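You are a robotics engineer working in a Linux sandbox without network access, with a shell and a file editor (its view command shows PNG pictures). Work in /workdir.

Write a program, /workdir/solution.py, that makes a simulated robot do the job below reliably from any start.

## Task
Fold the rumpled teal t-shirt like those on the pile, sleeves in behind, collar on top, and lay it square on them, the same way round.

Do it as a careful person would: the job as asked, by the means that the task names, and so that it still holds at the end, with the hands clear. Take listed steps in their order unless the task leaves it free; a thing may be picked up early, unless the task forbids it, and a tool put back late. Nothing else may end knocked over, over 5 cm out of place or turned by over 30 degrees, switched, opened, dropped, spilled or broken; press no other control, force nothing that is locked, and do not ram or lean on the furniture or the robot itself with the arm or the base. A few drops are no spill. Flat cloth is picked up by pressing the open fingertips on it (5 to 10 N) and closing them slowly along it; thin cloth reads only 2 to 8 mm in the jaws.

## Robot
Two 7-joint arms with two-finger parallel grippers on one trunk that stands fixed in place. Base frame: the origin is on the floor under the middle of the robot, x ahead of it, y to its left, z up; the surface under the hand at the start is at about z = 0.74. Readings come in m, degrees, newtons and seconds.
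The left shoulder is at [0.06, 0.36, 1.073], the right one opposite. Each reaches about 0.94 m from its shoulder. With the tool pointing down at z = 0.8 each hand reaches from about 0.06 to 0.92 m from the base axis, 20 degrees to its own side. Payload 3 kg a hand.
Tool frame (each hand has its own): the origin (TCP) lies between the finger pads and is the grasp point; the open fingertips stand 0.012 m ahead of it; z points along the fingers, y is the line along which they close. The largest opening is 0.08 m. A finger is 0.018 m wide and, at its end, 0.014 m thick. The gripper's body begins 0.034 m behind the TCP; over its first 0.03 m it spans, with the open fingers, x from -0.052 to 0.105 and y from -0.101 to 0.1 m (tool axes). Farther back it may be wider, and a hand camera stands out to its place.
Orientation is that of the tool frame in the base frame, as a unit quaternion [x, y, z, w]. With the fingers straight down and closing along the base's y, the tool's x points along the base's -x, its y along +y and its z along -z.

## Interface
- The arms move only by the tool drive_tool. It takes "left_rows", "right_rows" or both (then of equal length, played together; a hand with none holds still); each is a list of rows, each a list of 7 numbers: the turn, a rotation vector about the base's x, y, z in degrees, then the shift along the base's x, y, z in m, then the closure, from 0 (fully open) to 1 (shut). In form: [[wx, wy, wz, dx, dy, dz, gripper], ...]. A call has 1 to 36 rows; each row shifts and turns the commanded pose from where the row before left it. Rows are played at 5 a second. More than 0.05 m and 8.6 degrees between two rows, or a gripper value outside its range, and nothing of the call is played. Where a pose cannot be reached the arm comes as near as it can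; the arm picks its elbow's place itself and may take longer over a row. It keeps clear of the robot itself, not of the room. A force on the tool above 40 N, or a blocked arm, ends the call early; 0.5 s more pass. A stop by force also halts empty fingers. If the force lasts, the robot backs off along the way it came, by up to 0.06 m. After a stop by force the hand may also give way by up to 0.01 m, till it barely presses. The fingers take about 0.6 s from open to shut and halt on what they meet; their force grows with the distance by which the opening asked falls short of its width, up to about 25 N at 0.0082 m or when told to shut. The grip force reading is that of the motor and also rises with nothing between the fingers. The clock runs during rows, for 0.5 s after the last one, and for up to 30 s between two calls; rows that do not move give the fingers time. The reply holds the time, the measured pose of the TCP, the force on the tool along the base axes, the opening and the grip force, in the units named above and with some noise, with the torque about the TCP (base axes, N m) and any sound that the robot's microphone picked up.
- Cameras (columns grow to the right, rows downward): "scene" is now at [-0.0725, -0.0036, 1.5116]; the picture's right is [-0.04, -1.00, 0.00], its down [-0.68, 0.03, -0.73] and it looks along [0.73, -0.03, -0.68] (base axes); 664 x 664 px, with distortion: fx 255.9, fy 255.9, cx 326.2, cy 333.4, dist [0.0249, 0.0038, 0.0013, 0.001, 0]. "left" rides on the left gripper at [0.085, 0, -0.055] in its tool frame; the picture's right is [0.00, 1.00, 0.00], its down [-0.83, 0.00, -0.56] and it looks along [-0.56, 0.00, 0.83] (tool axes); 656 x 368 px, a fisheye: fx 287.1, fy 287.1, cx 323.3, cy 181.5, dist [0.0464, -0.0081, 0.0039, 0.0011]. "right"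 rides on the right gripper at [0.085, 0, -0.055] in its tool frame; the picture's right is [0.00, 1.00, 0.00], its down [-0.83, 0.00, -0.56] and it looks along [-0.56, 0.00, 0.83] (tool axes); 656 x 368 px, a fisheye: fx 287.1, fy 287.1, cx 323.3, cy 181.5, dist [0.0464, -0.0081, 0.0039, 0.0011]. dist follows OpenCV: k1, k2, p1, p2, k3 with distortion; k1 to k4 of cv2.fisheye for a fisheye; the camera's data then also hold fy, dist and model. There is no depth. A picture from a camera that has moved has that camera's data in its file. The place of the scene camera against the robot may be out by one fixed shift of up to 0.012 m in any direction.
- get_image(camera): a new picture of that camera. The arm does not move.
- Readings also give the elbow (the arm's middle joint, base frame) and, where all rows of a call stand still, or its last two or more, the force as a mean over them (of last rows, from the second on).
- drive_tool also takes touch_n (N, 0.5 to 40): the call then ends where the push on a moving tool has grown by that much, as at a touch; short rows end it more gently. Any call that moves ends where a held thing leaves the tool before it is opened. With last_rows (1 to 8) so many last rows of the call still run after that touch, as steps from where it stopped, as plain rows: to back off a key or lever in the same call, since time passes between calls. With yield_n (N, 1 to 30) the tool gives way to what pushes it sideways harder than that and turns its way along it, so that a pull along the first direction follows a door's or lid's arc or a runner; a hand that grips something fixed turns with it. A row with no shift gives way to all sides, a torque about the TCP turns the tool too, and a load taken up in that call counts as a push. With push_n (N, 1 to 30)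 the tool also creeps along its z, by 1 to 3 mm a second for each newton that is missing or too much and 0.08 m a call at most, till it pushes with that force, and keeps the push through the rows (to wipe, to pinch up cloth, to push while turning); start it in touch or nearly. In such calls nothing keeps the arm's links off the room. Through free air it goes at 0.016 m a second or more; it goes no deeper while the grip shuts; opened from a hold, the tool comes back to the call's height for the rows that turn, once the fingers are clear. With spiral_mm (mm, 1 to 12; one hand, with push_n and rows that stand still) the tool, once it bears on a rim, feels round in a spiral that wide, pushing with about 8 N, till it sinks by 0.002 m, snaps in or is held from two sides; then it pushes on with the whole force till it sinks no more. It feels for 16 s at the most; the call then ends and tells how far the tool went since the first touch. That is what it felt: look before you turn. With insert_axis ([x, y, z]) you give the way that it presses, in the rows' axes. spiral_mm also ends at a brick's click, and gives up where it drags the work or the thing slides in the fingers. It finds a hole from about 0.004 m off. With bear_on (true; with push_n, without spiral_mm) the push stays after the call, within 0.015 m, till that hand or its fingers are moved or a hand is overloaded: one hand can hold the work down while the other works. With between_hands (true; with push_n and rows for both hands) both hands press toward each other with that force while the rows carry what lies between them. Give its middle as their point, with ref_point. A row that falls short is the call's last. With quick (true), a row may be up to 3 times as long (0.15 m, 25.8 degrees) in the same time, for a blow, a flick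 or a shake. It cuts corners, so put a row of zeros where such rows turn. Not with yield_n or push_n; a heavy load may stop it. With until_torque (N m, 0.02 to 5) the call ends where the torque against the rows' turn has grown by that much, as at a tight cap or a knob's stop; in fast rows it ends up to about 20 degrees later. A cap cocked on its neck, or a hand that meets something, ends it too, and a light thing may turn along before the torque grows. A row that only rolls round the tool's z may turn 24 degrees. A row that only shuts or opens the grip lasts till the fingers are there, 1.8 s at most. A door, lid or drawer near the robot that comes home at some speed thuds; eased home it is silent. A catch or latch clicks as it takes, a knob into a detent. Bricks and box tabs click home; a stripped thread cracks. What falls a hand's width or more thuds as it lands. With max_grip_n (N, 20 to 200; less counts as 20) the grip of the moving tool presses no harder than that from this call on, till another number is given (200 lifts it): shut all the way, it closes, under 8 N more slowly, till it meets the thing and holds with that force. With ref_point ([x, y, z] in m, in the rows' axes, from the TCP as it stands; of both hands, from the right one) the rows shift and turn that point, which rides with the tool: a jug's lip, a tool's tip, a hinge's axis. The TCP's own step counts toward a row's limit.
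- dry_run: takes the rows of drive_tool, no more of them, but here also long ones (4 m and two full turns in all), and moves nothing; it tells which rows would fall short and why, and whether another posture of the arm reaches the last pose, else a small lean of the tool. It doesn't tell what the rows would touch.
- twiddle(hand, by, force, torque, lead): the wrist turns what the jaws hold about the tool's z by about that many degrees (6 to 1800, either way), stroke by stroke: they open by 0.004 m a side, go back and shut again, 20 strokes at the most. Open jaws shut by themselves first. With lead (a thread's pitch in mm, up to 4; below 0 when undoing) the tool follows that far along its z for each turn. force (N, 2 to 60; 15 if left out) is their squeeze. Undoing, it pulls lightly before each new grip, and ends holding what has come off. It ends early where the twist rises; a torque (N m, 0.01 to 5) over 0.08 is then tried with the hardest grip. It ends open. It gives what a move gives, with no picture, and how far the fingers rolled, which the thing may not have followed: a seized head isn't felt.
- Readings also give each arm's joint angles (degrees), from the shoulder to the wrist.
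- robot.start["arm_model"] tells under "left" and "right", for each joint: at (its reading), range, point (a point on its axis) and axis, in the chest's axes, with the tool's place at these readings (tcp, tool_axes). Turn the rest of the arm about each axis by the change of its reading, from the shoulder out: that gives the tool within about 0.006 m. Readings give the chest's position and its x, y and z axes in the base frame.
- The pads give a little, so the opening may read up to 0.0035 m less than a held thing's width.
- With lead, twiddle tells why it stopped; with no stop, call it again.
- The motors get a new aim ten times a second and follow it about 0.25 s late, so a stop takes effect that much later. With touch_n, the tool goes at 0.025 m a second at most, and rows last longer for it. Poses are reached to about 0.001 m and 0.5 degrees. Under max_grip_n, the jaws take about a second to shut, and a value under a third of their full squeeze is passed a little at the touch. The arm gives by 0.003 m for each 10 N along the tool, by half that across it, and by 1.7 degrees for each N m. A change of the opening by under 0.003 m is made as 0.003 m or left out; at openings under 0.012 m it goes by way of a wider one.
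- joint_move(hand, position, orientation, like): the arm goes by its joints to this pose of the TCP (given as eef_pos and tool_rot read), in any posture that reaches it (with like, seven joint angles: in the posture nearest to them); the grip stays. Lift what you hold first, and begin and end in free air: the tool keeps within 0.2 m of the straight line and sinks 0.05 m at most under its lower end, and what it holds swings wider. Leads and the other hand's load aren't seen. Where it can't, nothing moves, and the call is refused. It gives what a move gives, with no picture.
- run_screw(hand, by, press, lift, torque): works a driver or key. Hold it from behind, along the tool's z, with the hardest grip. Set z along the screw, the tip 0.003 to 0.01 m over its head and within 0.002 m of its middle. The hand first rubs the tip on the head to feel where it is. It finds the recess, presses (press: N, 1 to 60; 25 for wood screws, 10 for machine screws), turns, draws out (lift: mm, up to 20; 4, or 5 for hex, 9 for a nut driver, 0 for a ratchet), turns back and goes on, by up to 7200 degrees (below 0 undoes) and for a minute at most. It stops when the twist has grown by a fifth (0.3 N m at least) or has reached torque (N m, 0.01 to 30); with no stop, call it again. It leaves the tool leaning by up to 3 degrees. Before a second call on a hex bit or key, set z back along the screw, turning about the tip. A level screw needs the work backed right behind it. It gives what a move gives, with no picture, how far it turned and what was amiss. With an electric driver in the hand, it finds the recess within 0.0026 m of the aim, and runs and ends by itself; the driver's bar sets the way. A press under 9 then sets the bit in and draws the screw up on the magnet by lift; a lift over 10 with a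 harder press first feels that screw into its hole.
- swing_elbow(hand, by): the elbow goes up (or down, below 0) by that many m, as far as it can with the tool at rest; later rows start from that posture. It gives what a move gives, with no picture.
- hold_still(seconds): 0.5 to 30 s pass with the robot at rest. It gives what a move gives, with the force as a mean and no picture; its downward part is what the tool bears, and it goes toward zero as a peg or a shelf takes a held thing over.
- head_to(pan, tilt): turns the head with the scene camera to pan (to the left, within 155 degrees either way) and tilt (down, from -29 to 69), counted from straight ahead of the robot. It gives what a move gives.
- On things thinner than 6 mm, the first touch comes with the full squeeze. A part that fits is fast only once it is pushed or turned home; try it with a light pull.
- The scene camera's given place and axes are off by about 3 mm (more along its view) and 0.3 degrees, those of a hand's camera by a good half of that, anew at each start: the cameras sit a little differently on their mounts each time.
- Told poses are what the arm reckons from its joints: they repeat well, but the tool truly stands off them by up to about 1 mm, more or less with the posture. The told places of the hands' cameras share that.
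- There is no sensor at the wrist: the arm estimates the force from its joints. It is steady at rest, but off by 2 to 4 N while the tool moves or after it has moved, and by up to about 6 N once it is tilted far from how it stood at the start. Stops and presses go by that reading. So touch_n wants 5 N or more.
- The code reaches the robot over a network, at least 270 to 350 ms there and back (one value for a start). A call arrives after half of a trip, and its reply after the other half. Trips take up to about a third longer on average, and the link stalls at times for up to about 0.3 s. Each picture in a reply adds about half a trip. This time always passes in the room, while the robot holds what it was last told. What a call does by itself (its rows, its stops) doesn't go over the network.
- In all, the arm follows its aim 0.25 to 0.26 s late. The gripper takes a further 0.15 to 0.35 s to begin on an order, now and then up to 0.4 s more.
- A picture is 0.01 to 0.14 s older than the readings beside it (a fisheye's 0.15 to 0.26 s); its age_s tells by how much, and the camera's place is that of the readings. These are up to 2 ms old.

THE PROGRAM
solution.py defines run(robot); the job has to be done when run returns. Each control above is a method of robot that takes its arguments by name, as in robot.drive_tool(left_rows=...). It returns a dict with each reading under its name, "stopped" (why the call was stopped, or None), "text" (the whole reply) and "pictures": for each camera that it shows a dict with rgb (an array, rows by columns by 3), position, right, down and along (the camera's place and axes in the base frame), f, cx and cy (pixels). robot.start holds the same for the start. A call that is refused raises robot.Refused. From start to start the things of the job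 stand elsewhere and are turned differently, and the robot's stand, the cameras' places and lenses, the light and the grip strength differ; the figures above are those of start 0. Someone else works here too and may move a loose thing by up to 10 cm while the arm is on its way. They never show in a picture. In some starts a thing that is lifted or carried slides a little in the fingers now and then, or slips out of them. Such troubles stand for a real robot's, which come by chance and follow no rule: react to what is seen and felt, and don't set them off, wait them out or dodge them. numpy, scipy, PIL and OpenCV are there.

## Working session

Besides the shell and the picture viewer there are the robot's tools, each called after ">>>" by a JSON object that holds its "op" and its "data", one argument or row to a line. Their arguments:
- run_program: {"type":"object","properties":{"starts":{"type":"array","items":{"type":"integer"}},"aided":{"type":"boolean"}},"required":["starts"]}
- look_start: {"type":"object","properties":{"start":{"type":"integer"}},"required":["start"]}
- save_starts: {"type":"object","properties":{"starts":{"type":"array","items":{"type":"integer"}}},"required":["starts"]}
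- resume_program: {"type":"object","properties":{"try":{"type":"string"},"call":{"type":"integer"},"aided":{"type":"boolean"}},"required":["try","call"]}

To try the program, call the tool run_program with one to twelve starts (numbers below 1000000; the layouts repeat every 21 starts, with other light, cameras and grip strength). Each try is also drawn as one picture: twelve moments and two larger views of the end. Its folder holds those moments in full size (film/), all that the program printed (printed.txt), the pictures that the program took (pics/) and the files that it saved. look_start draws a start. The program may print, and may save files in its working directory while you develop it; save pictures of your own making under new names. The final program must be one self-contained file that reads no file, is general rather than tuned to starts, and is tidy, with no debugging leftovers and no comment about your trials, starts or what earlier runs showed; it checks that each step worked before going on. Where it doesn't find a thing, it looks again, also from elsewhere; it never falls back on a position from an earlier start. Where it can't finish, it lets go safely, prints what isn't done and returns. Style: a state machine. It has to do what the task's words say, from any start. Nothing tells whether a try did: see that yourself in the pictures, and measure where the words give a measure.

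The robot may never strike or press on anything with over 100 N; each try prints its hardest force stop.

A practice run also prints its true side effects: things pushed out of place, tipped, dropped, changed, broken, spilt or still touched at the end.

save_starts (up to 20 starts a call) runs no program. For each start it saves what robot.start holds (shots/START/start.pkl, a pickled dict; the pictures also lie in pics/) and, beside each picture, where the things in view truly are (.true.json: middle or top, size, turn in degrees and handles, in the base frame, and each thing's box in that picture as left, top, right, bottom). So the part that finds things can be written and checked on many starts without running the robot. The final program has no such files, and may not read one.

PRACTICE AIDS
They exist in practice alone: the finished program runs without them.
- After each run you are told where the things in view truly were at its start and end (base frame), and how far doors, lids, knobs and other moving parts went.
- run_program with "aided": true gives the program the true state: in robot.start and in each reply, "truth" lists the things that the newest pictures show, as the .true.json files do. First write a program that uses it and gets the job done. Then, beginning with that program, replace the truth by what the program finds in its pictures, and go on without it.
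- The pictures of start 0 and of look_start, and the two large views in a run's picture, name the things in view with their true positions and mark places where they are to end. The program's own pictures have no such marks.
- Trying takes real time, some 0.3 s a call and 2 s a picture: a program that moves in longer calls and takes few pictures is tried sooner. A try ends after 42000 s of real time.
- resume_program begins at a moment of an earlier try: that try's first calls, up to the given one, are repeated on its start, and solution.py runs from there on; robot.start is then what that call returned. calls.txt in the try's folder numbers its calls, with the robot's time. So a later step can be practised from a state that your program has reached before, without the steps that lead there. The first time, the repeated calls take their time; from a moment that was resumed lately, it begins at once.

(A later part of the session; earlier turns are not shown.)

```bash
cd /workdir/runs; ls -d 021*; for k in 2 6 7; do echo == $k; cut -c1-260 021_start$k/log.txt | tail -40; done
```

```text
021_start2
021_start6
021_start7
== 2
   c11 t=28.8 r=69 l[0.634,0.009,1.101] F[0,0,3] w79.9 r[0.424,-0.52,0.999] F[0,-2,-1] w79.9 q3 -22 7 ey 0.22   
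carry [0.565,0.046,0.755,0.0,30.0,-0.0,0.06] [0.705,0.046,0.755,180.0,-4.0,-0.0,0.06] [0.781,-0.072,0.956,-88.046,10.405,-21.084,0.0] [0.786,-0.212,0.956,91.954,7.325,19.92,0.0] foot [0.544,-0.15]
   c13 t=34.4 r=85 l[0.565,0.046,0.871] F[4,2,3] w59.9 r[0.705,0.046,0.869] F[-1,-2,0] w59.8 q3 -41 26 ey 0.18   
   c14 t=36.0 r=88 l[0.565,0.096,0.906] F[1,-1,4] w59.9 r[0.706,-0.134,0.905] F[-1,-1,1] w59.8 q3 -48 29 ey 0.22   
RESULT turn -1 0.07 ok (1, [[74.0, 28.0, -41.0, 133.0, -15.0, 2.0, 55.0], [16.0, 59.0, 26.0, 61.0, -22.0, 68.0, -139.0]])
   c15 t=41.3 r=97 l[0.635,0.009,1.102] F[1,0,1] w79.9 r[0.424,-0.52,0.999] F[0,-1,-1] w79.0 q3 -26 8 ey 0.22   
carry [0.565,0.066,0.755,0.0,30.0,-0.0,0.06] [0.705,0.066,0.755,180.0,0.0,-0.0,0.06] [0.781,-0.072,0.956,-88.046,10.405,-21.084,0.0] [0.786,-0.212,0.956,91.954,7.325,19.92,0.0] foot [0.544,-0.15]
   c17 t=46.8 r=107 l[0.566,0.066,0.872] F[2,0,4] w59.8 r[0.705,0.067,0.868] F[-1,-2,0] w61.0 q3 -43 26 ey 0.18   
   c18 t=48.4 r=111 l[0.566,0.117,0.906] F[3,0,3] w59.8 r[0.705,-0.113,0.905] F[0,-2,1] w61.0 q3 -51 29 ey 0.22   
RESULT turn -1 0.09 ok (1, [[75.0, 28.0, -43.0, 136.0, -8.0, -1.0, 48.0], [18.0, 59.0, 26.0, 61.0, -25.0, 65.0, -136.0]])
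   c19 t=52.9 r=122 l[0.634,0.009,1.101] F[2,0,3] w77.8 r[0.424,-0.519,0.999] F[-1,-2,0] w79.9 q3 -30 8 ey 0.21   
   c20 t=61.5 r=137 l[0.691,0.067,0.901] F[-1,1,2] w4.0 r[0.56,-0.174,0.893] F[0,-3,2] w4.0 q3 -3 60 ey 0.25   
   c21 t=66.7 r=147 l[0.635,0.007,1.1] F[1,1,2] w79.9 r[0.424,-0.519,0.998] F[0,-1,-1] w79.9 q3 -30 112 ey 0.21   
RESULT withdraw ok
   c22 t=67.8 r=149 l[0.635,0.008,1.1] F[2,2,2] w79.9 r[0.424,-0.519,0.998] F[0,-1,-1] w79.9 q3 -30 112 ey 0.21   
half [0.568,-0.122,0.755,0.0,30.0,-0.0,0.035] [0.694,-0.122,0.755,180.0,-10.0,0.0,0.035] start [0.631,-0.27] travel 0.3805 [0.568,0.11,0.79,0.0,30.0,-20.0,0.0] [0.694,0.11,0.79,180.0,-0.36,7.146,0.0]
   c23 t=73.2 r=158 l[0.635,0.008,1.1] F[2,1,3] w79.9 r[0.425,-0.519,1.001] F[0,-1,0] w79.9 q3 -30 -11 ey 0.21 joint  
   c25 t=78.6 r=168 l[0.569,-0.123,0.864] F[1,0,3] w34.9 r[0.695,-0.121,0.865] F[-1,-2,0] w34.9 q3 -38 12 ey 0.10   
   c26 t=80.2 r=172 l[0.569,0.057,0.905] F[1,0,4] w34.9 r[0.694,-0.171,0.904] F[-2,0,0] w34.9 q3 -48 10 ey 0.19   
RESULT half 1 ok (1, [[81.0, 44.0, -38.0, 107.0, 3.0, 18.0, 53.0], [10.0, 42.0, 12.0, 86.0, -5.0, 62.0, -157.0]])
   c27 t=84.3 r=178 l[0.634,0.007,1.1] F[3,0,2] w77.6 r[0.423,-0.52,1.0] F[-2,-2,0] w79.9 q3 -33 -10 ey 0.21   
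carry [0.705,-0.046,0.755,-180.0,-4.0,0.0,0.06] [0.565,-0.046,0.755,0.0,30.0,0.0,0.06] [0.781,-0.072,0.956,-88.046,10.405,-21.084,0.0] [0.786,-0.212,0.956,91.954,7.325,19.92,0.0] foot [0.544,-0.15]
   c28 t=86.5 r=183 l[0.634,0.009,1.101] F[1,1,0] w77.6 r[0.424,-0.52,0.999] F[-1,-2,0] w79.9 q3 -1 -10 ey 0.25 joint  
   c29 t=88.0 r=185 l[0.634,0.009,1.1] F[1,0,1] w77.6 r[0.424,-0.519,1.0] F[0,-1,-1] w79.9 q3 -1 -24 ey 0.25 joint  
   c31 t=94.7 r=196 l[0.704,-0.045,0.87] F[3,2,4] w59.2 r[0.565,-0.045,0.87] F[0,-3,0] w59.8 q3 23 5 ey 0.23   
   c32 t=96.3 r=200 l[0.704,0.135,0.906] F[2,-1,3] w59.2 r[0.565,-0.095,0.904] F[0,0,0] w59.8 q3 23 4 ey 0.33   
RESULT turn 1 0.07 ok (1, [[18.0, 58.0, 23.0, 61.0, -18.0, 68.0, -141.0], [24.0, 22.0, 5.0, 126.0, -72.0, 16.0, 96.0]])
   c33 t=101.7 r=208 l[0.634,0.009,1.102] F[2,-1,3] w78.3 r[0.424,-0.52,0.999] F[0,-1,0] w77.8 q3 2 -26 ey 0.25   
carry [0.705,-0.066,0.755,-180.0,0.0,0.0,0.06] [0.565,-0.066,0.755,0.0,30.0,0.0,0.06] [0.781,-0.072,0.956,-88.046,10.405,-21.084,0.0] [0.786,-0.212,0.956,91.954,7.325,19.92,0.0] foot [0.544,-0.15]
   c35 t=108.5 r=221 l[0.704,-0.065,0.872] F[2,-1,2] w61.4 r[0.565,-0.065,0.869] F[0,-3,0] w60.8 q3 22 1 ey 0.22   
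   c36 t=110.2 r=225 l[0.705,0.115,0.908] F[3,-2,3] w61.4 r[0.565,-0.115,0.904] F[-1,-2,0] w60.8 q3 24 1 ey 0.32   
RESULT turn 1 0.09 ok (1, [[20.0, 58.0, 22.0, 62.0, -21.0, 64.0, -138.0], [26.0, 21.0, 1.0, 128.0, -74.0, 14.0, 97.0]])
   c37 t=115.5 r=234 l[0.634,0.009,1.104] F[1,2,4] w77.8 r[0.424,-0.52,0.999] F[0,-1,0] w78.8 q3 4 -28 ey 0.26   
   c38 t=123.0 r=247 l[0.575,0.145,0.914] F[1,0,3] w10.1 r[0.66,-0.125,0.903] F[0,-2,0] w10.1 q3 -52 -7 ey 0.23   
   c39 t=124.5 r=251 l[0.575,0.144,0.915] F[2,0,2] w40.0 r[0.644,-0.154,0.909] F[0,0,0] w40.0 q3 -52 -9 ey 0.23   
RESULT withdraw the left hand fell short by 0.237 m
   c40 t=126.1 r=254 l[0.57,0.152,0.918] F[1,-2,4] w79.9 r[0.667,-0.112,0.921] F[-1,-1,-1] w79.9 q3 -54 -9 ey 0.23   
RESULT lay EXC the left hand fell short by 0.167 m
   c41 t=127.1 r=256 l[0.567,0.158,0.92] F[2,-1,2] w79.9 r[0.667,-0.112,0.921] F[0,-2,0] w79.9 q3 -53 -9 ey 0.24   
RESULT relay EXC the left hand fell short by 0.161 m
== 6
   c1 t=2.5 r=5 l[0.64,0.08,1.1] F[1,0,2] w80.2 r[0.5,-0.351,1.02] F[0,0,1] w80.2 q3 13 -5 ey 0.29   
   c2 pic p002__left (0.24)
   c3 t=6.4 r=14 l[0.783,0.51,1.05] F[-1,-1,1] w80.2 r[0.5,-0.35,1.02] F[-1,0,0] w80.2 q3 0 -5 ey 0.42   
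   c4 pic p004__left (0.24)
pile [0.795,0.535] 1.54 [0.176,0.186] 0.2267 print [0.776,0.538] 0.784
mat [0.568,-0.228]
   c5 t=9.9 r=24 l[0.677,0.106,1.101] F[-1,1,1] w80.2 r[0.468,-0.52,1.0] F[-1,3,0] w80.2 q3 10 -19 ey 0.29   
half [0.729,0.206,0.755,-180.0,-10.0,-0.0,0.035] [0.603,0.206,0.755,0.0,30.0,0.0,0.035] start [0.666,0.271] travel 0.3805 [0.729,-0.11,0.79,-180.0,8.002,-12.647,0.0] [0.603,-0.11,0.79,0.0,30.0,20.0,0.0]
   c7 t=16.5 r=41 l[0.728,0.206,0.866] F[-2,0,1] w33.8 r[0.602,0.205,0.865] F[2,0,2] w33.8 q3 31 3 ey 0.37   
   c8 t=18.1 r=48 l[0.728,0.255,0.906] F[-1,2,1] w33.8 r[0.602,0.025,0.904] F[2,1,1] w33.8 q3 32 -3 ey 0.39   
RESULT half -1 ok (1, [[-11.0, 48.0, 31.0, 83.0, -22.0, 66.0, -156.0], [46.0, 49.0, 3.0, 81.0, -42.0, 37.0, 79.0]])
   c9 t=23.3 r=60 l[0.678,0.106,1.103] F[-1,0,1] w80.2 r[0.468,-0.521,1.0] F[0,1,0] w80.2 q3 9 -22 ey 0.29   
carry [0.6,0.046,0.755,0.0,30.0,-0.0,0.06] [0.74,0.046,0.755,180.0,8.0,-0.0,0.06] [0.826,-0.022,0.956,-88.46,15.703,-23.613,0.0] [0.83,-0.162,0.956,91.54,7.467,19.939,0.0] foot [0.588,-0.098]
dry c10 right hand would fall short: row 8 (row 8: the arm would meet the other arm; short by 0.009 m and 0.0 degrees; another posture of the arm reaches the last pose)
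dry c11 right hand would fall short: row 10 (row 10: the arm would meet the other arm; short by 0.019 m and 0.0 degrees; another posture of the arm reaches the last pose)
RESULT turn -1 0.07 unreachable <bound method Job.take_tip of <<run_path>.DevJob object at 0x7fbfb777cad0>>
   c12 t=25.5 r=67 l[0.678,0.106,1.102] F[-1,0,2] w80.2 r[0.468,-0.521,1.0] F[0,0,0] w80.2 q3 9 -22 ey 0.29   
carry [0.6,0.066,0.755,0.0,30.0,-0.0,0.06] [0.74,0.066,0.755,180.0,12.0,-0.0,0.06] [0.826,-0.022,0.956,-88.46,15.703,-23.613,0.0] [0.83,-0.162,0.956,91.54,7.467,19.939,0.0] foot [0.588,-0.098]
dry c13 right hand would fall short: row 8 (row 8: the arm would meet the other arm; short by 0.024 m and 0.0 degrees; another posture of the arm reaches the last pose)
dry c14 right hand would fall short: row 10 (row 10: the arm would meet the other arm; short by 0.041 m and 0.0 degrees; another posture of the arm reaches the last pose)
RESULT turn -1 0.09 unreachable <bound method Job.take_tip of <<run_path>.DevJob object at 0x7fbfb777cad0>>
   c15 t=27.6 r=73 l[0.678,0.106,1.102] F[-2,0,2] w80.2 r[0.468,-0.521,1.0] F[-1,1,0] w80.2 q3 9 -22 ey 0.29   
   c16 t=36.1 r=87 l[0.726,0.071,0.901] F[-2,0,1] w4.2 r[0.596,-0.176,0.894] F[0,1,3] w4.2 q3 36 -20 ey 0.35   
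   c17 t=39.3 r=93 l[0.708,0.084,0.978] F[-2,0,0] w33.1 r[0.548,-0.299,0.929] F[1,0,4] w33.1 q3 27 -31 ey 0.32   
RESULT withdraw the left hand fell short by 0.128 m
   c18 t=42.9 r=98 l[0.678,0.107,1.1] F[-1,-1,1] w80.2 r[0.548,-0.299,0.929] F[1,0,2] w80.2 q3 10 -31 ey 0.29   
RESULT half 1 EXC the right hand fell short by 0.246 m
   c19 t=44.6 r=102 l[0.678,0.106,1.1] F[-1,-1,1] w80.2 r[0.544,-0.308,0.931] F[0,1,2] w80.2 q3 11 -31 ey 0.29   
RESULT turn 1 0.07 EXC the right hand fell short by 0.236 m
   c20 t=45.7 r=104 l[0.678,0.106,1.1] F[-1,0,2] w80.2 r[0.54,-0.319,0.932] F[1,2,2] w80.2 q3 11 -26 ey 0.29   
RESULT turn 1 0.09 EXC the right hand fell short by 0.224 m
   c21 t=46.7 r=106 l[0.678,0.106,1.1] F[-2,0,2] w80.2 r[0.536,-0.33,0.934] F[0,-1,2] w80.2 q3 11 -27 ey 0.29   
RESULT withdraw the right hand fell short by 0.213 m
   c22 t=47.9 r=109 l[0.659,0.146,1.085] F[0,1,2] w80.2 r[0.536,-0.328,0.934] F[-1,2,1] w80.2 q3 11 -27 ey 0.31   
RESULT lay EXC the left hand fell short by 0.272 m
   c23 t=50.1 r=114 l[0.548,0.38,1.001] F[0,0,1] w80.2 r[0.537,-0.327,0.935] F[-1,1,1] w80.2 q3 2 -27 ey 0.36   
RESULT relay EXC the right hand fell short by 0.316 m
== 7
   c3 t=5.4 r=12 l[0.64,0.08,1.1] F[-1,3,0] w80.1 r[0.5,-0.35,1.02] F[-3,-1,-2] w80.1 q3 -48 -6 ey 0.21 joint  
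   c4 t=8.0 r=20 l[0.785,0.412,1.049] F[0,1,-1] w80.1 r[0.5,-0.349,1.02] F[-2,1,-2] w80.1 q3 -43 -6 ey 0.33   
   c5 pic p005__left (0.24)
pile [0.798,0.437] 1.978 [0.176,0.185] 0.2263 print [0.779,0.44] 0.782
mat [0.572,-0.322]
   c6 t=11.6 r=30 l[0.682,0.011,1.1] F[1,2,-1] w80.1 r[0.472,-0.52,1.001] F[-1,2,-1] w80.1 q3 -41 -19 ey 0.19   
half [0.733,0.206,0.755,-180.0,-10.0,-0.0,0.035] [0.607,0.206,0.755,0.0,30.0,0.0,0.035] start [0.67,0.271] travel 0.3814 [0.733,-0.11,0.79,-180.0,8.037,-12.596,0.0] [0.607,-0.11,0.79,0.0,30.0,20.0,0.0]
   c8 t=18.4 r=44 l[0.733,0.208,0.866] F[-2,3,-1] w34.0 r[0.606,0.206,0.865] F[-1,-1,-2] w34.0 q3 -15 1 ey 0.27   
   c9 t=20.0 r=48 l[0.733,0.258,0.906] F[1,2,-2] w34.0 r[0.606,0.026,0.904] F[-2,0,-3] w34.0 q3 -16 -5 ey 0.29   
RESULT half -1 ok (1, [[24.0, 45.0, -15.0, 82.0, 14.0, 65.0, -175.0], [48.0, 49.0, 1.0, 80.0, -40.0, 37.0, 78.0]])
   c10 t=25.9 r=61 l[0.682,0.01,1.102] F[0,1,0] w80.1 r[0.472,-0.519,1.0] F[-1,1,-2] w80.1 q3 -40 -22 ey 0.19   
carry [0.604,0.046,0.755,0.0,30.0,-0.0,0.06] [0.744,0.046,0.755,180.0,8.0,-0.0,0.06] [0.829,-0.072,0.956,-88.022,24.395,-28.865,0.0] [0.834,-0.212,0.956,91.978,7.317,19.919,0.0] foot [0.592,-0.15]
   c11 t=27.9 r=67 l[0.682,0.011,1.1] F[-1,1,0] w80.1 r[0.473,-0.519,1.0] F[-2,0,-2] w80.1 q3 -10 -22 ey 0.23 joint  
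dry c12 right hand would fall short: row 8 (row 8: the arm would meet the other arm; short by 0.009 m and 0.0 degrees; another posture of the arm reaches the last pose)
   c13 t=29.7 r=71 l[0.682,0.011,1.1] F[-1,2,-2] w80.1 r[0.472,-0.519,1.0] F[-2,0,-2] w80.1 q3 -15 -22 ey 0.22 joint  
dry c14 right hand would fall short: row 10 (row 10: the arm would meet the other arm; short by 0.029 m and 0.0 degrees; another posture of the arm reaches the last pose)
RESULT turn -1 0.07 unreachable <bound method Job.take_tip of <<run_path>.DevJob object at 0x7f4ba9b78ad0>>
   c15 t=31.9 r=76 l[0.682,0.011,1.1] F[1,2,0] w80.1 r[0.472,-0.52,1.0] F[-2,1,-2] w80.1 q3 -15 -23 ey 0.22   
carry [0.604,0.066,0.755,0.0,30.0,-0.0,0.06] [0.744,0.066,0.755,180.0,14.0,-0.0,0.06] [0.829,-0.072,0.956,-88.022,24.395,-28.865,0.0] [0.834,-0.212,0.956,91.978,7.317,19.919,0.0] foot [0.592,-0.15]
dry c16 left hand would fall short: row 8 (row 8: the arm would meet the other arm; short by 0.038 m and 0.0 degrees; another posture of the arm reaches the last pose)
right hand would fall short: row 8, 9 (row 8: the arm would 
dry c17 left hand would fall short: row 9 (row 9: the arm would meet the other arm; short by 0.01 m and 0.0 degrees; another posture of the arm reaches the last pose)
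right hand would fall short: row 9 (row 9: the arm would meet
RESULT turn -1 0.09 unreachable <bound method Job.take_tip of <<run_path>.DevJob object at 0x7f4ba9b78ad0>>
   c18 t=33.9 r=83 l[0.682,0.011,1.1] F[1,2,0] w80.1 r[0.472,-0.52,1.0] F[-2,1,-2] w80.1 q3 -15 -23 ey 0.22   
   c19 t=42.4 r=96 l[0.73,0.068,0.9] F[-1,0,-2] w4.1 r[0.6,-0.176,0.894] F[-1,0,-2] w4.1 q3 12 -12 ey 0.29   
   c20 t=44.8 r=102 l[0.712,0.046,0.976] F[-1,2,-2] w33.0 r[0.556,-0.29,0.927] F[-2,1,-2] w33.0 q3 1 -33 ey 0.26   
RESULT withdraw the left hand fell short by 0.132 m
   c21 t=48.2 r=108 l[0.682,0.011,1.101] F[-1,1,1] w79.6 r[0.556,-0.29,0.927] F[-3,0,-3] w80.1 q3 -16 -33 ey 0.22   
RESULT half 1 EXC the right hand fell short by 0.255 m
   c22 t=49.2 r=111 l[0.682,0.011,1.1] F[0,1,-2] w79.6 r[0.553,-0.3,0.929] F[-1,0,-2] w80.1 q3 -15 -30 ey 0.22   
RESULT turn 1 0.07 EXC the right hand fell short by 0.244 m
   c23 t=50.2 r=113 l[0.682,0.01,1.1] F[1,0,-2] w79.6 r[0.548,-0.311,0.931] F[-1,0,-2] w80.1 q3 -15 -30 ey 0.22   
RESULT turn 1 0.09 EXC the right hand fell short by 0.233 m
   c24 t=51.2 r=115 l[0.682,0.01,1.1] F[-1,1,0] w79.6 r[0.543,-0.322,0.933] F[-1,-1,-2] w80.1 q3 -15 -25 ey 0.22   
RESULT withdraw the right hand fell short by 0.220 m
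   c25 t=52.4 r=117 l[0.663,0.05,1.086] F[-1,1,-1] w79.6 r[0.543,-0.32,0.934] F[-2,-2,-3] w80.1 q3 -16 -25 ey 0.24   
RESULT lay EXC the left hand fell short by 0.272 m
   c26 t=55.1 r=123 l[0.553,0.282,1.0] F[1,2,-2] w79.6 r[0.543,-0.32,0.934] F[-2,0,-2] w80.1 q3 -20 -25 ey 0.36   
RESULT relay EXC the right hand fell short by 0.276 m
```

```bash
cd /workdir/dev; cat fake2.py | head -150; python3 ik.py | head -3
```

```text
"""kinematic stand-in with scripted silhouettes: crashes, row limits, reach, clearances"""
import numpy; numpy.set_printoptions(suppress=True,linewidth=200)
import pickle,sys,numpy as np,os,json,glob,cv2,time
from scipy.spatial.transform import Rotation as Rot
sys.path.insert(0,'/workdir/dev')
from cam import load
from ik import Arm
ARM={h:Arm(h) for h in('left','right')}
SRC=sys.argv[1]
class Fake:
    class Refused(Exception): pass
    def __init__(s,k,ns):
        s.ns=ns; s.k=k
        s.start=pickle.load(open(f'/workdir/shots/{k}/start.pkl','rb')); s.st=dict(s.start); s.st['stopped']=None; s.st['text']='time:'
        s.first=load(glob.glob(f'/workdir/runs/005_start{k}/p01*.png')[0]); s.npic=0; s.rel={}; s.job=None; s.said=set(); s.gap={}; s.swings=[]
        s.yaw={h:0.0 for h in ('left','right')}
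    def dry_run(s,**kw):
        s.st['time']+=.35; ok=True; ns=s.ns; Q={h:np.radians(s.st[h+'_joint angles']) for h in ARM}
        cur={h:[np.array(s.st[h+'_eef_pos']),Rot.from_quat(s.st[h+'_tool_rot'])] for h in ARM}
        for h in ARM:
            rows=kw.get(h+'_rows') or []; assert len(rows)<=36 and sum(np.linalg.norm(r[3:6]) for r in rows)<4 and sum(np.linalg.norm(r[:3]) for r in rows)<720
            for r in rows:
                cur[h][0]=cur[h][0]+r[3:6]; cur[h][1]=Rot.from_rotvec(r[:3],degrees=True)*cur[h][1]
                Q[h]=ARM[h].step(Q[h],cur[h][0],cur[h][1].as_matrix(),it=8)
                if np.linalg.norm(ARM[h].fk(Q[h])[0]-cur[h][0])>0.004: ok=False
        return {'text':'every row is in reach' if ok else 'short','stopped':None}
    def joint_move(s,hand,position,orientation,like):
        q=ARM[hand].step(np.radians(like),np.array(position),Rot.from_quat(orientation).as_matrix(),it=30)
        s.st[hand+'_joint angles']=np.degrees(q).tolist(); s.st[hand+'_elbow']=ARM[hand].fk(q)[2][3].tolist(); s.st['time']+=2; s.swings.append((s.state,hand[0],round(np.degrees(q[2])))); s.st['stopped']=None
        return dict(s.st)
    def hold_still(s,seconds): s.st['time']+=seconds+.35; return dict(s.st)
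    def get_image(s,camera):
        s.st['time']+=0.45; s.npic+=1
        if s.state=='survey':
            if s.st['left_eef_pos'][1]<0.3: return {'text':'','stopped':None,'pictures':{camera:s.first}}
            return {'text':'','stopped':None,'pictures':{camera:load(glob.glob(f'/workdir/runs/005_start{s.k}/p0[23]_tip_left.png')[0])}}
        if s.job.stage=='loose' and s.prev=='draw_nearer': return {'text':'','stopped':None,'pictures':{camera:{**s.first,'position':np.add(s.first['position'],[-0.04,-0.08,0]),'fake':1,'cam':camera}}}
        if s.job.stage=='loose' and s.prev=='survey': return {'text':'','stopped':None,'pictures':{camera:s.first}}
        return {'text':'','stopped':None,'pictures':{camera:{**s.first,'fake':1,'cam':camera}}}
    def warn(s,what,*a):
        key=(what,s.state,a[0])
        if key not in s.said: s.said.add(key); print('  ',s.k,s.state,what,*a)
    def drive_tool(s,**kw):
        ns=s.ns; J=s.job; cur={}
        for h in ('left','right'): cur[h]=[np.array(s.st[h+'_eef_pos']),Rot.from_quat(s.st[h+'_tool_rot'])]
        n=len(kw.get('left_rows') or kw['right_rows']); assert 1<=n<=36; stop=None
        for i in range(n):
            P={}
            for h in cur:
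                rows=kw.get(h+'_rows')
                if rows:
                    assert len(rows)==n; r=rows[i]
                    assert np.linalg.norm(r[:3])<=8.6 and np.linalg.norm(r[3:6])<=0.05 and 0<=r[6]<=1,r
                    cur[h][0]=cur[h][0]+r[3:6]; cur[h][1]=Rot.from_rotvec(r[:3],degrees=True)*cur[h][1]
                    if s.st[h+'_grip_width']<0.0061 and r[6]<0.99: s.rel[h]=cur[h][0][:2].copy()
                    s.st[h+'_grip_width']=max(0.006,0.08*(1-r[6]))
                p,R=cur[h]
                if 'touch_n' in kw and i==5 and p[2]>1: stop='the force changed by as much'
                if 'touch_n' in kw and p[2]<0.755 and rows: p[2]=0.755; stop='the force changed by as much'
                ax=R.apply([0,0,1]); lean=np.degrees(np.arccos(min(1,-ax[2])))*ax[:2]/max(1e-9,np.linalg.norm(ax[:2]))
                yaw=ns['bearing']((ns['leaning'](lean).inv()*R).apply([-1,0,0])); s.yaw[h]+=ns['wrap'](yaw-s.yaw[h])
                P[h]=q=ns['pose'](p[:2],p[2],s.yaw[h],lean)
                if not rows: continue
                jq=ARM[h].step(np.radians(s.st[h+'_joint angles']),p,R.as_matrix()); s.st[h+'_joint angles']=np.degrees(jq).tolist(); x,_,JP,_=ARM[h].fk(jq); s.st[h+'_elbow']=JP[3].tolist()
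                if np.linalg.norm(x-p)>0.006: s.warn('IK',h,np.round(q,3),np.round(np.degrees(jq)),round(np.linalg.norm(x-p),3))
                if h=='left' and J and J.home is not None:
                    py=J.home.centre[1]; hx=J.home.centre[0]+0.011-0.373; e=JP[3]; seg=e+np.linspace(0,1,24)[:,None]*(JP[5]-e); near=seg[np.abs(seg[:,0]-hx)<0.03]
                    m=min(py+0.10-0.13-e[1], np.hypot(max(0,abs(e[0]-hx)-0.065),max(0,py+0.04-0.13-e[1]))+min(0,py+0.04-0.13-e[1])*(abs(e[0]-hx)<0.065), py+0.04-0.09-near[:,1].max(initial=-1))
                    if m<s.gap.get(s.state,(9,))[0]: s.gap[s.state]=(round(float(m),3),np.round(e[:2],2).tolist(),np.round(p,2).tolist(),round(np.degrees(jq[2])))
                sp=ns['stretch'](h,q)
                if sp>0.708: s.warn('REACH',h,round(sp,3),np.round(q,3))
                if not -205<ns['SIDE'][h]*(q[3]-ns['heading'](h,q[:2]))<115: s.warn('YAW',h,np.round(q,3))
                body=p+R.apply([[x,y,z] for x,y in((.105,.03),(.105,-.03),(-.04,.1),(-.04,-.1),(.03,.1),(.03,-.1)) for z in (-.034,)]+[[x,y,-.2] for x,y in((.07,0),(-.07,0),(0,.07),(0,-.07))])
                if J and J.pile is not None:
                    if (body[body[:,0]>J.near-0.03][:,2]<0.743).any(): s.warn('TABLE',h,np.round(q,3),round(body[:,2].min(),3))
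                    if ((body[:,0]<J.near+0.0)&(body[:,1]>(J.home or J.pile).centre[1]+0.05)).any(): s.warn('DOOR',h,np.round(q,3))
                    if not J.clear_of_pile(q): s.warn('PILE',h,np.round(q,3))
            if ns['clearance'](P)<0.11: s.warn('CLOSE','',round(ns['clearance'](P),3),np.round(P['left'],2),np.round(P['right'],2))
            s.st['time']+=0.2
            if stop: break
        for h in cur: s.st[h+'_eef_pos']=cur[h][0].tolist(); s.st[h+'_tool_rot']=cur[h][1].as_quat().tolist()
        s.st['time']+=0.9; s.st['stopped']=stop
        return dict(s.st)
def scripted(f,ns):
    J=f.job; H=ns['HALF_SHIRT']; whole=np.vstack([H,H[::-1]*[-1,1]]); lo=ns['left_of']; tw=ns['towards']
    if f.state=='trail':
        a=J.arms.aim[J.lead][:2]; d=tw(a,np.array([J.near+0.06,J.middle-0.19*ns['SIDE'][J.lead]])); L=0.36 if J.trailed<1+f.k%2 else 0.46
        return [np.array([a,a+d*L/2+lo(d)*.06,a+d*L,a+d*L/2-lo(d)*.06])]
    if f.prev=='draw_nearer':
        a=f.rel['left']; return [np.array([a+[0,-.02],a+[.05,.15],a+[0,.22],a+[-.1,.15]])]
    if f.prev=='spread':
        h='left' if f.k//2%2 else 'right'; a,b=f.rel[h],f.rel[ns['OTHER'][h]]
        A,B=np.array([.142,.42]),np.array([-.233,.122]); d=tw(A,B); loc=np.c_[(whole-A)@d,(whole-A)@lo(d)]
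        e=tw(a,b); n=lo(e)*-np.sign(lo(e)[0]); out=[]
        for sg in (1,-1):
            Q=loc*[1,sg]; C=[]
            for p,q in zip(Q,np.roll(Q,-1,0)):
                if p[1]>=0: C.append(p)
                if p[1]*q[1]<0: C.append(p+(q-p)*p[1]/(p[1]-q[1]))
            C=np.array(C); out.append(a+C[:,:1]*e+C[:,1:]*n)
        return out
    if f.prev=='fold_far_side' or f.state=='fold_far_side':
        sl=J.sleeve_hand; e=ns['SIDE'][sl]; c=max(J.near+0.225,0.76); y=f.rel.get(sl,np.zeros(2))[1]+e*0.124
        w=whole.copy(); w[:,0]=np.minimum(w[:,0],0.0925)
        return [np.c_[c+w[:,0],y-e*w[:,1]]]
    if J.stage in('turned','laid'):
        a=J.home.axis; c=lo(a)*0.088; p=J.parking if J.stage=='turned' else J.pile.foot+(0.02*a if J.lays==1 and f.k%4==1 else 0)
        f.mark=p+0.095*a
        return [np.array([p+c,p-c,p-c+0.22*a,p+c+0.22*a])]
    e=J.collar_way; hy=f.hem=(f.rel['right' if e>0 else 'left'][1]-e*0.014) if f.prev=='fold_near_side' else f.hem; x=max(J.near+0.012,0.545)+0.083
    w=whole.copy(); w[:,0]=np.clip(w[:,0],-0.083,0.083)
    if f.prev=='fold_in_half': w[:,1]=np.minimum(w[:,1],0.206); hy=f.rel['left'][1]-e*0.41
    return [np.c_[x+w[:,0],hy+e*(0.434-w[:,1])]]
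os.makedirs('/tmp/fk',exist_ok=True); os.chdir('/tmp/fk')
for k in map(int,sys.argv[2:]):
    ns={}; exec(compile(open(SRC).read(),'solution.py','exec'),ns); f=Fake(k,ns); f.state=f.prev=None
    TV=ns['TopView']; init=TV.__init__
    def fake_init(self,picture,z):
        init(self,picture,z)
        if 'fake' not in picture: return
        self.teal&=False; self.orange&=False; m=np.zeros(self.teal.shape,np.uint8); f.mark=None
        for P in scripted(f,ns): cv2.fillPoly(m,[np.round(ns['to_cells'](P)[:,::-1]).astype(np.int32)],1)
        self.teal|=m>0
        for p in (f.mark, f.job.pile_print if f.job.stage!='laid' else None):
            if p is not None: self.orange|=np.linalg.norm(ns['GRID']-p,axis=-1)<0.02
        if picture['cam']=='scene' and f.k%3==0 and f.flips==1: self.orange|=m>0
    TV.__init__=fake_init; f.flips=0
    DJ=ns['DevJob']; note=DJ.note; ph=ns['print_height']
    def flp(s,place):
        import copy
        s.look_at_pile(place); p=copy.copy(s.pile); d=place-p.centre; p.centre=p.centre+d; p.foot=p.foot+d; s.pile=p; s.pile_print=p.centre-[0.019,0]
    DJ.locate_pile=flp
    ns['print_height']=lambda pics,g: ph(pics,g) if f.state=='survey' else 0.79
    def nt(s,*w):
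        f.job=s
        if w[0]=='state':
            if f.state not in('inspect','choose'): f.prev=f.state
            f.state=w[1]; f.flips+=w[1]=='fold_far_side'
        note(s,*w)
    DJ.note=nt; t=time.process_time(); ns['run'](f); print(k,'time %.0f'%f.st['time'],'cpu %.1f'%(time.process_time()-t),f.state,f.swings,''.join('\n      %s %s'%(k,v) for k,v in f.gap.items() if v[0]<0.035))
    os.system(f'cp log.txt log{k}.txt')
[0.4 0.2 0.4 0.2 0.2 0.2 0.2] [ 2.4  9.6  2.2 13.1  2.   5.6 18.3]
6 left [ -9.   12.1  32.2 108.   -7.3  62.1  70.6] [-12.4  18.4  35.9 103.6 -11.7  61.9  56.2] [-2.8  0.5  3.1  0.  -0.8  0.2  0.5]
11 left [ 18.3  -7.5  -1.8 119.2  -0.4  68.2 -33.2] [ 17.8  18.   -6.2  93.6   2.   60.7 -61.6] [ 2.5  0.1 -2.9 -0.1  1.1  0.2 -0.6]
```

```bash
cd /workdir/dev; cat src/b_vision.py
```

```text
# ---------------------------------------------------------------- seeing

CELL = 0.002
GRID_CORNER = np.array([1.15, 0.80])
GRID = GRID_CORNER - CELL * np.moveaxis(np.indices((400, 650)), 0, -1)


def to_cells(points):
    return (GRID_CORNER - np.asarray(points)) / CELL


def project(picture, points):
    """Pixels at which points of the base frame show in a picture."""
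    rays = points - np.asarray(picture['position'])
    x, y, z = (rays @ np.asarray(picture[axis]) for axis in ('right', 'down', 'along'))
    k = picture['dist']
    if picture['model'] == 'fisheye':
        r = np.hypot(x, y) + 1e-12
        a = np.arctan2(r, z)
        scale = a * (1 + a**2 * (k[0] + a**2 * (k[1] + a**2 * (k[2] + a**2 * k[3])))) / r
        u, v = x * scale, y * scale
    else:
        x, y = x / np.maximum(z, 1e-3), y / np.maximum(z, 1e-3)
        r2 = x * x + y * y
        scale = 1 + r2 * (k[0] + r2 * (k[1] + r2 * k[4]))
        u = x * scale + 2 * k[2] * x * y + k[3] * (r2 + 2 * x * x)
        v = y * scale + k[2] * (r2 + 2 * y * y) + 2 * k[3] * x * y
    return np.stack([picture['cx'] + picture['f'] * u, picture['cy'] + picture['fy'] * v], -1)


class TopView:
    """A picture redrawn as seen from above, true to scale at height z."""

    def __init__(self, picture, z):
        self.z, self.eye = z, np.asarray(picture['position'])
        pixels = project(picture, np.dstack([GRID, np.full(GRID.shape[:2], z)])).astype(np.float32)
        rgb = cv2.remap(np.ascontiguousarray(picture['rgb']), pixels, None, cv2.INTER_LINEAR)
        self.rgb = cv2.GaussianBlur(rgb, (0, 0), 0.8).astype(np.float32)
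        r, g, b = np.moveaxis(self.rgb, -1, 0)
        self.teal = (r < 0.7 * np.minimum(g, b) - 4) & (b > 0.7 * g) & (g > 0.7 * b)
        self.orange = (r > 1.2 * g + 10) & (r > 1.4 * b)

    def shadow(self, corners, top):
        """The cells that an upright box with this footprint hides."""
        lid = self.eye[:2] + (corners - self.eye[:2]) * (self.eye[2] - self.z) / (self.eye[2] - top)
        cells = np.round(to_cells(np.vstack([corners, lid]))[:, ::-1]).astype(np.int32)
        return cv2.fillConvexPoly(np.zeros(self.teal.shape, np.uint8), cv2.convexHull(cells), 1) > 0

    def print_near(self, guess, radius):
        """The middle of the orange print that lies nearest to a guess, or None."""
        labels, count = ndimage.label(ndimage.binary_dilation(self.orange, iterations=4))
        marks = [GRID[(labels == i + 1) & self.orange] for i in range(count)]
        middles = [mark.mean(0) for mark in marks if 2e-4 < len(mark) * CELL**2 < 3e-3]
        return min((m for m in middles if length(m - guess) < radius), key=lambda m: length(m - guess), default=None)

    def cloths(self, allowed=True):
        """The teal patches of some size, the largest first."""
        labels, _ = ndimage.label(ndimage.binary_opening(self.teal & allowed))
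        sizes = np.bincount(labels.ravel())[1:] * CELL**2
        return [Shape(ndimage.binary_fill_holes(labels == i + 1), self)
                for i in np.argsort(-sizes) if sizes[i] > 0.008]


class Shape:
    """The silhouette of a piece of cloth on the table."""

    def __init__(self, mask, view):
        self.mask, self.view = mask, view
        self.points = GRID[mask]
        self.centre = self.points.mean(0)
        self.area = len(self.points) * CELL**2
        contour = max(cv2.findContours(mask.astype(np.uint8), cv2.RETR_EXTERNAL, cv2.CHAIN_APPROX_NONE)[0], key=len)
        self.outline = GRID[contour[:, 0, 1], contour[:, 0, 0]]
        inside, outside = (cv2.distanceTransform(m.astype(np.uint8), cv2.DIST_L2, 5) for m in (mask, ~mask))
        self.depths = CELL * np.where(mask, inside - 0.5, 0.5 - outside)
        self.shows_print = (mask & view.orange).sum() * CELL**2 > 1e-4

    def depth(self, points, order=1):
        """How far points lie inside the outline; negative outside."""
        return ndimage.map_coordinates(self.depths, np.moveaxis(to_cells(points), -1, 0), order=order, mode='nearest')

    def around(self, point, radius):
        return self.points[np.linalg.norm(self.points - point, axis=1) < radius]

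    def farthest_from(self, point):
        return self.outline[np.argmax(np.linalg.norm(self.outline - point, axis=1))]

    def corner(self, guess, outward, radius=0.03):
        """The point of the outline near a guess that stands out most in a direction."""
        gaps = np.linalg.norm(self.outline - guess, axis=1)
        near = self.outline[gaps < max(radius, gaps.min() + CELL)]
        height = near @ outward
        return near[height > height.max() - CELL].mean(0)

    def inward(self, tip):
        return towards(tip, self.around(tip, 0.04).mean(0))


class Frame:
    """Where a flat shirt lies: its neck, the way down to its hem and the way out to one side."""

    def __init__(self, origin, down, out):
        self.origin, self.down, self.out = origin, down, out

    def to_table(self, points):
        return self.origin + np.asarray(points) @ np.array([self.out, self.down])

    def to_shirt(self, points):
        return (points - self.origin) @ np.array([self.out, self.down]).T


class Pattern:
    """A stretch of the flat shirt's outline, to be found in a silhouette."""

    def __init__(self, corners):
        whole = np.vstack([HALF_SHIRT, HALF_SHIRT[::-1] * [-1, 1]]).astype(np.float32)
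        probes = []
        for a, b in zip(corners, corners[1:]):
            across = 0.008 * left_of(towards(a, b))
            for p in np.linspace(a, b, round(length(b - a) / 0.012), endpoint=False):
                probes += [p - across, p, p + across]
        self.probes = np.array(probes)
        self.depths = np.array([cv2.pointPolygonTest(whole, tuple(p), True) for p in self.probes])

    def misfits(self, shape, poses, mirror, order=1):
        """Mean miss in m for each pose: where the cuff's top lies, and the bearing of the hem."""
        down = unit(poses[:, 2])[:, None]
        local = self.probes - CUFF_TOP
        points = poses[:, None, :2] + local[:, :1] * mirror * left_of(down) + local[:, 1:] * down
        return np.minimum(np.abs(shape.depth(points, order) - self.depths), 0.015).mean(1)

    def settle(self, shape, pose, mirror):
        steps = np.moveaxis(np.indices((3, 3, 3)), 0, -1).reshape(-1, 3) - 1
        for size in [4] * 4 + [2] * 4 + [1] * 4 + [0.5] * 3:
            poses = pose + steps * size * np.array([0.001, 0.001, 0.5])
            misfits = self.misfits(shape, poses, mirror)
            pose = poses[np.argmin(misfits)]
        down = unit(pose[2])
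        out = mirror * left_of(down)
        return misfits.min(), Frame(pose[:2] - CUFF_TOP[0] * out - CUFF_TOP[1] * down, down, out)

    def search(self, shape):
        """The best (misfit, frame) of each handedness at several places, the best first."""
        tips = shape.outline[::4]
        turns = np.arange(0, 360, 6)
        poses = np.column_stack([np.repeat(tips, len(turns), 0), np.tile(turns, len(tips))])
        found = []
        for mirror in (1, -1):
            misfits = self.misfits(shape, poses, mirror, order=0)
            for _ in range(6):
                best = poses[np.argmin(misfits)]
                found.append(self.settle(shape, best, mirror))
                misfits[np.linalg.norm(poses[:, :2] - best[:2], axis=1) < 0.05] = np.inf
        return sorted(found, key=lambda fit: fit[0])

    def refit(self, shape, frame):
        pose = np.append(frame.to_table(CUFF_TOP), bearing(frame.down))
        return self.settle(shape, pose, np.sign(frame.out @ left_of(frame.down)))


SLEEVE = Pattern([SHOULDER, CUFF_TOP, CUFF_LOW, ARMPIT, ARMPIT + [0, 0.07]])
WHOLE_SIDE = Pattern([NECK * [-1, 1], *HALF_SHIRT])


class Side:
    """The top of a sleeve's cuff and the hem's corner below it; whole if none of the seam is tucked under."""

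    def __init__(self, frame, cuff, hem):
        self.frame, self.cuff, self.hem = frame, cuff, hem
        self.whole = length(hem - frame.to_table(ARMPIT)) > SEAM_LENGTH - 0.012


def end_of_seam(shape, frame):
    """Follows the outline down from an armpit to the hem's corner; None where there is none."""
    armpit = frame.to_table(ARMPIT)
    start = np.argmin(np.linalg.norm(shape.outline - armpit, axis=1))
    seams = [np.roll(shape.outline, -start, 0)[::way] for way in (1, -1)]
    seam = min(seams, key=lambda s: length(s[30] - (armpit + 0.06 * frame.down)))
    reach = np.linalg.norm(seam - armpit, axis=1)
    seam = seam[:min(200, np.argmax(np.append(reach, 1) > SEAM_LENGTH + 0.045))]
    first = np.argmax(reach > SEAM_LENGTH - 0.1)
    if not 0 < first < len(seam):
        return None
    down = towards(armpit, seam[first])
    out = left_of(down) * np.sign(left_of(down) @ frame.out)
    last = first + np.argmax(seam[first:] @ (down + out))
    bulge = np.abs((seam[:last] - armpit) @ left_of(towards(armpit, seam[last]))).max()
    return seam[last] if first < last < len(seam) - 5 and bulge < 0.03 and down @ frame.down > 0.8 else None


def find_sides(shape):
    """The sides of the shirt that show in its silhouette from the cuff to the hem."""
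    seams = [(frame, end_of_seam(shape, frame)) for misfit, frame in SLEEVE.search(shape) if misfit < 0.0045]
    return [Side(frame, shape.corner(frame.to_table(CUFF_TOP), frame.out, 0.015), hem)
            for frame, hem in seams if hem is not None]


def side_of_triangle(shape):
    """The side of a shirt that lies doubled along its diagonal: from the apex to the nearer end."""
    end = shape.farthest_from(shape.centre)
    ends = [end, shape.farthest_from(end)]
    apex = shape.outline[np.argmax(np.abs((shape.outline - end) @ left_of(towards(*ends))))]
    hem = min(ends, key=lambda point: length(point - apex))
    if shape.area < 0.07 or abs(length(hem - apex) - length(HEM - CUFF_TOP)) > 0.04:
        return []
    mirror = np.sign((apex - shape.centre) @ left_of(hem - apex))
    down = unit(bearing(hem - apex) + mirror * (bearing(HEM - CUFF_TOP) - 90))
    out = mirror * left_of(down)
    return [Side(Frame(apex - CUFF_TOP[0] * out - CUFF_TOP[1] * down, down, out), apex, hem)]


def edge_line(along, across, low, high, sign):
    """Straight line (slope, offset) through one long edge between low and high, and its waviness."""
    stations = np.arange(low, high, 0.01)
    edge = np.array([sign * (np.max(sign * across[np.abs(along - s) < 0.005], initial=-1) + CELL / 2)
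                     for s in stations])
    line = np.polyfit(stations, edge, 1)
    return line, np.abs(edge - np.polyval(line, stations)).max()


class Oblong:
    """A folded shirt as a rectangle; axis points from its foot to its head."""

    def __init__(self, shape, axis):
        for _ in range(3):
            along, across = ((shape.points - shape.centre) @ v for v in (axis, left_of(axis)))
            low, high = min(along.min() + 0.025, -0.01), max(along.max() - 0.035, 0.01)
            (left, wavy_l), (right, wavy_r) = (edge_line(along, across, low, high, sign) for sign in (1, -1))
            self.axis = axis
            axis = unit(bearing(axis) + np.degrees(np.arctan((left[0] + right[0]) / 2)))
        self.across = left_of(self.axis)
        self.widths = np.polyval(left - right, [low, high])
        self.width, self.wavy = self.widths.mean(), max(wavy_l, wavy_r)
        self.flare = np.degrees(np.arctan((left[0] - right[0]) / 2))
        middle = (left[1] + right[1]) / 2
        half = max(0.35 * self.width, 0.01)
        foot, _ = edge_line(across, along, middle - half, middle + half, -1)
        start = np.polyval(foot, middle)
        self.skew = np.degrees(np.arctan(foot[0]))
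        self.length = along.max() + CELL / 2 - start
        self.foot = shape.centre + middle * self.across + start * self.axis
        self.centre = self.foot + self.axis * self.length / 2
        self.notch = along.max() - along[np.abs(across - middle) < 0.01].max(initial=-1)
        self.fill = shape.area / (self.width * self.length)

    def corners(self, margin=0.0):
        a, b = (self.length / 2 + margin) * self.axis, (self.width / 2 + margin) * self.across
        return self.centre + np.array([a + b, a - b, -a - b, b - a])

    def local(self, points):
        """Points as (along, across) from the middle."""
        return (points - self.centre) @ np.array([self.axis, self.across]).T

    def overhang(self, points):
        """How far points lie beyond the edges; negative inside."""
        return (np.abs(self.local(points)) - np.array([self.length, self.widths.max()]) / 2).max(-1)


def as_folded_shirt(shape):
    """The oblong whose head is the side of a silhouette that has the neck's notch."""
    turn = cv2.minAreaRect(shape.outline.astype(np.float32))[2]
    return max((Oblong(shape, unit(turn + 90 * i)) for i in range(4)), key=lambda box: box.notch)


def find_stack(cloths):
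    """The silhouette that is a neatly folded shirt with its print up, or None."""
    for cloth in cloths:
        if cloth.shows_print and cloth.area > 0.02:
            box = as_folded_shirt(cloth)
            if box.wavy < 0.012 and box.fill > 0.88:
                return cloth
    return None


def print_height(pictures, guess):
    """The height at which two pictures from different places show a print at the same spot."""
    levels = (TABLE_Z, TABLE_Z + 0.06)
    spots = [[TopView(picture, z).print_near(guess, 0.12) for picture in pictures] for z in levels]
    if any(spot is None for pair in spots for spot in pair):
        return None
    low, high = (first - second for first, second in spots)
    return levels[0] + (levels[1] - levels[0]) * (low @ (low - high)) / length(low - high)**2


def find_mat(view, shirt):
    """The near and the right edge of the even surface on which the shirt lies."""
    ring = (shirt.depths < -0.01) & (shirt.depths > -0.04)
    blue = view.rgb[..., 2] / np.median(view.rgb[ring][:, 2])
    blue[ndimage.binary_dilation(view.teal | shirt.mask, iterations=4)] = np.nan
    row, column = to_cells(shirt.centre).astype(int)
    edges = []
    for band, start in ((blue[:, column - 90:column + 90], row), (blue[row - 40:row + 90].T, column)):
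        profile = np.ma.median(np.ma.masked_invalid(band[start:]), axis=1).filled(1)
        drop = profile[4:] / np.maximum(profile[:-4], 0.01)
        first = np.argmax(drop < 0.8)
        if drop[first] >= 0.8:
            return None
        edges.append(start + first + np.argmin(drop[first:first + 4]) + 2)
    return GRID_CORNER - CELL * np.array(edges)
```

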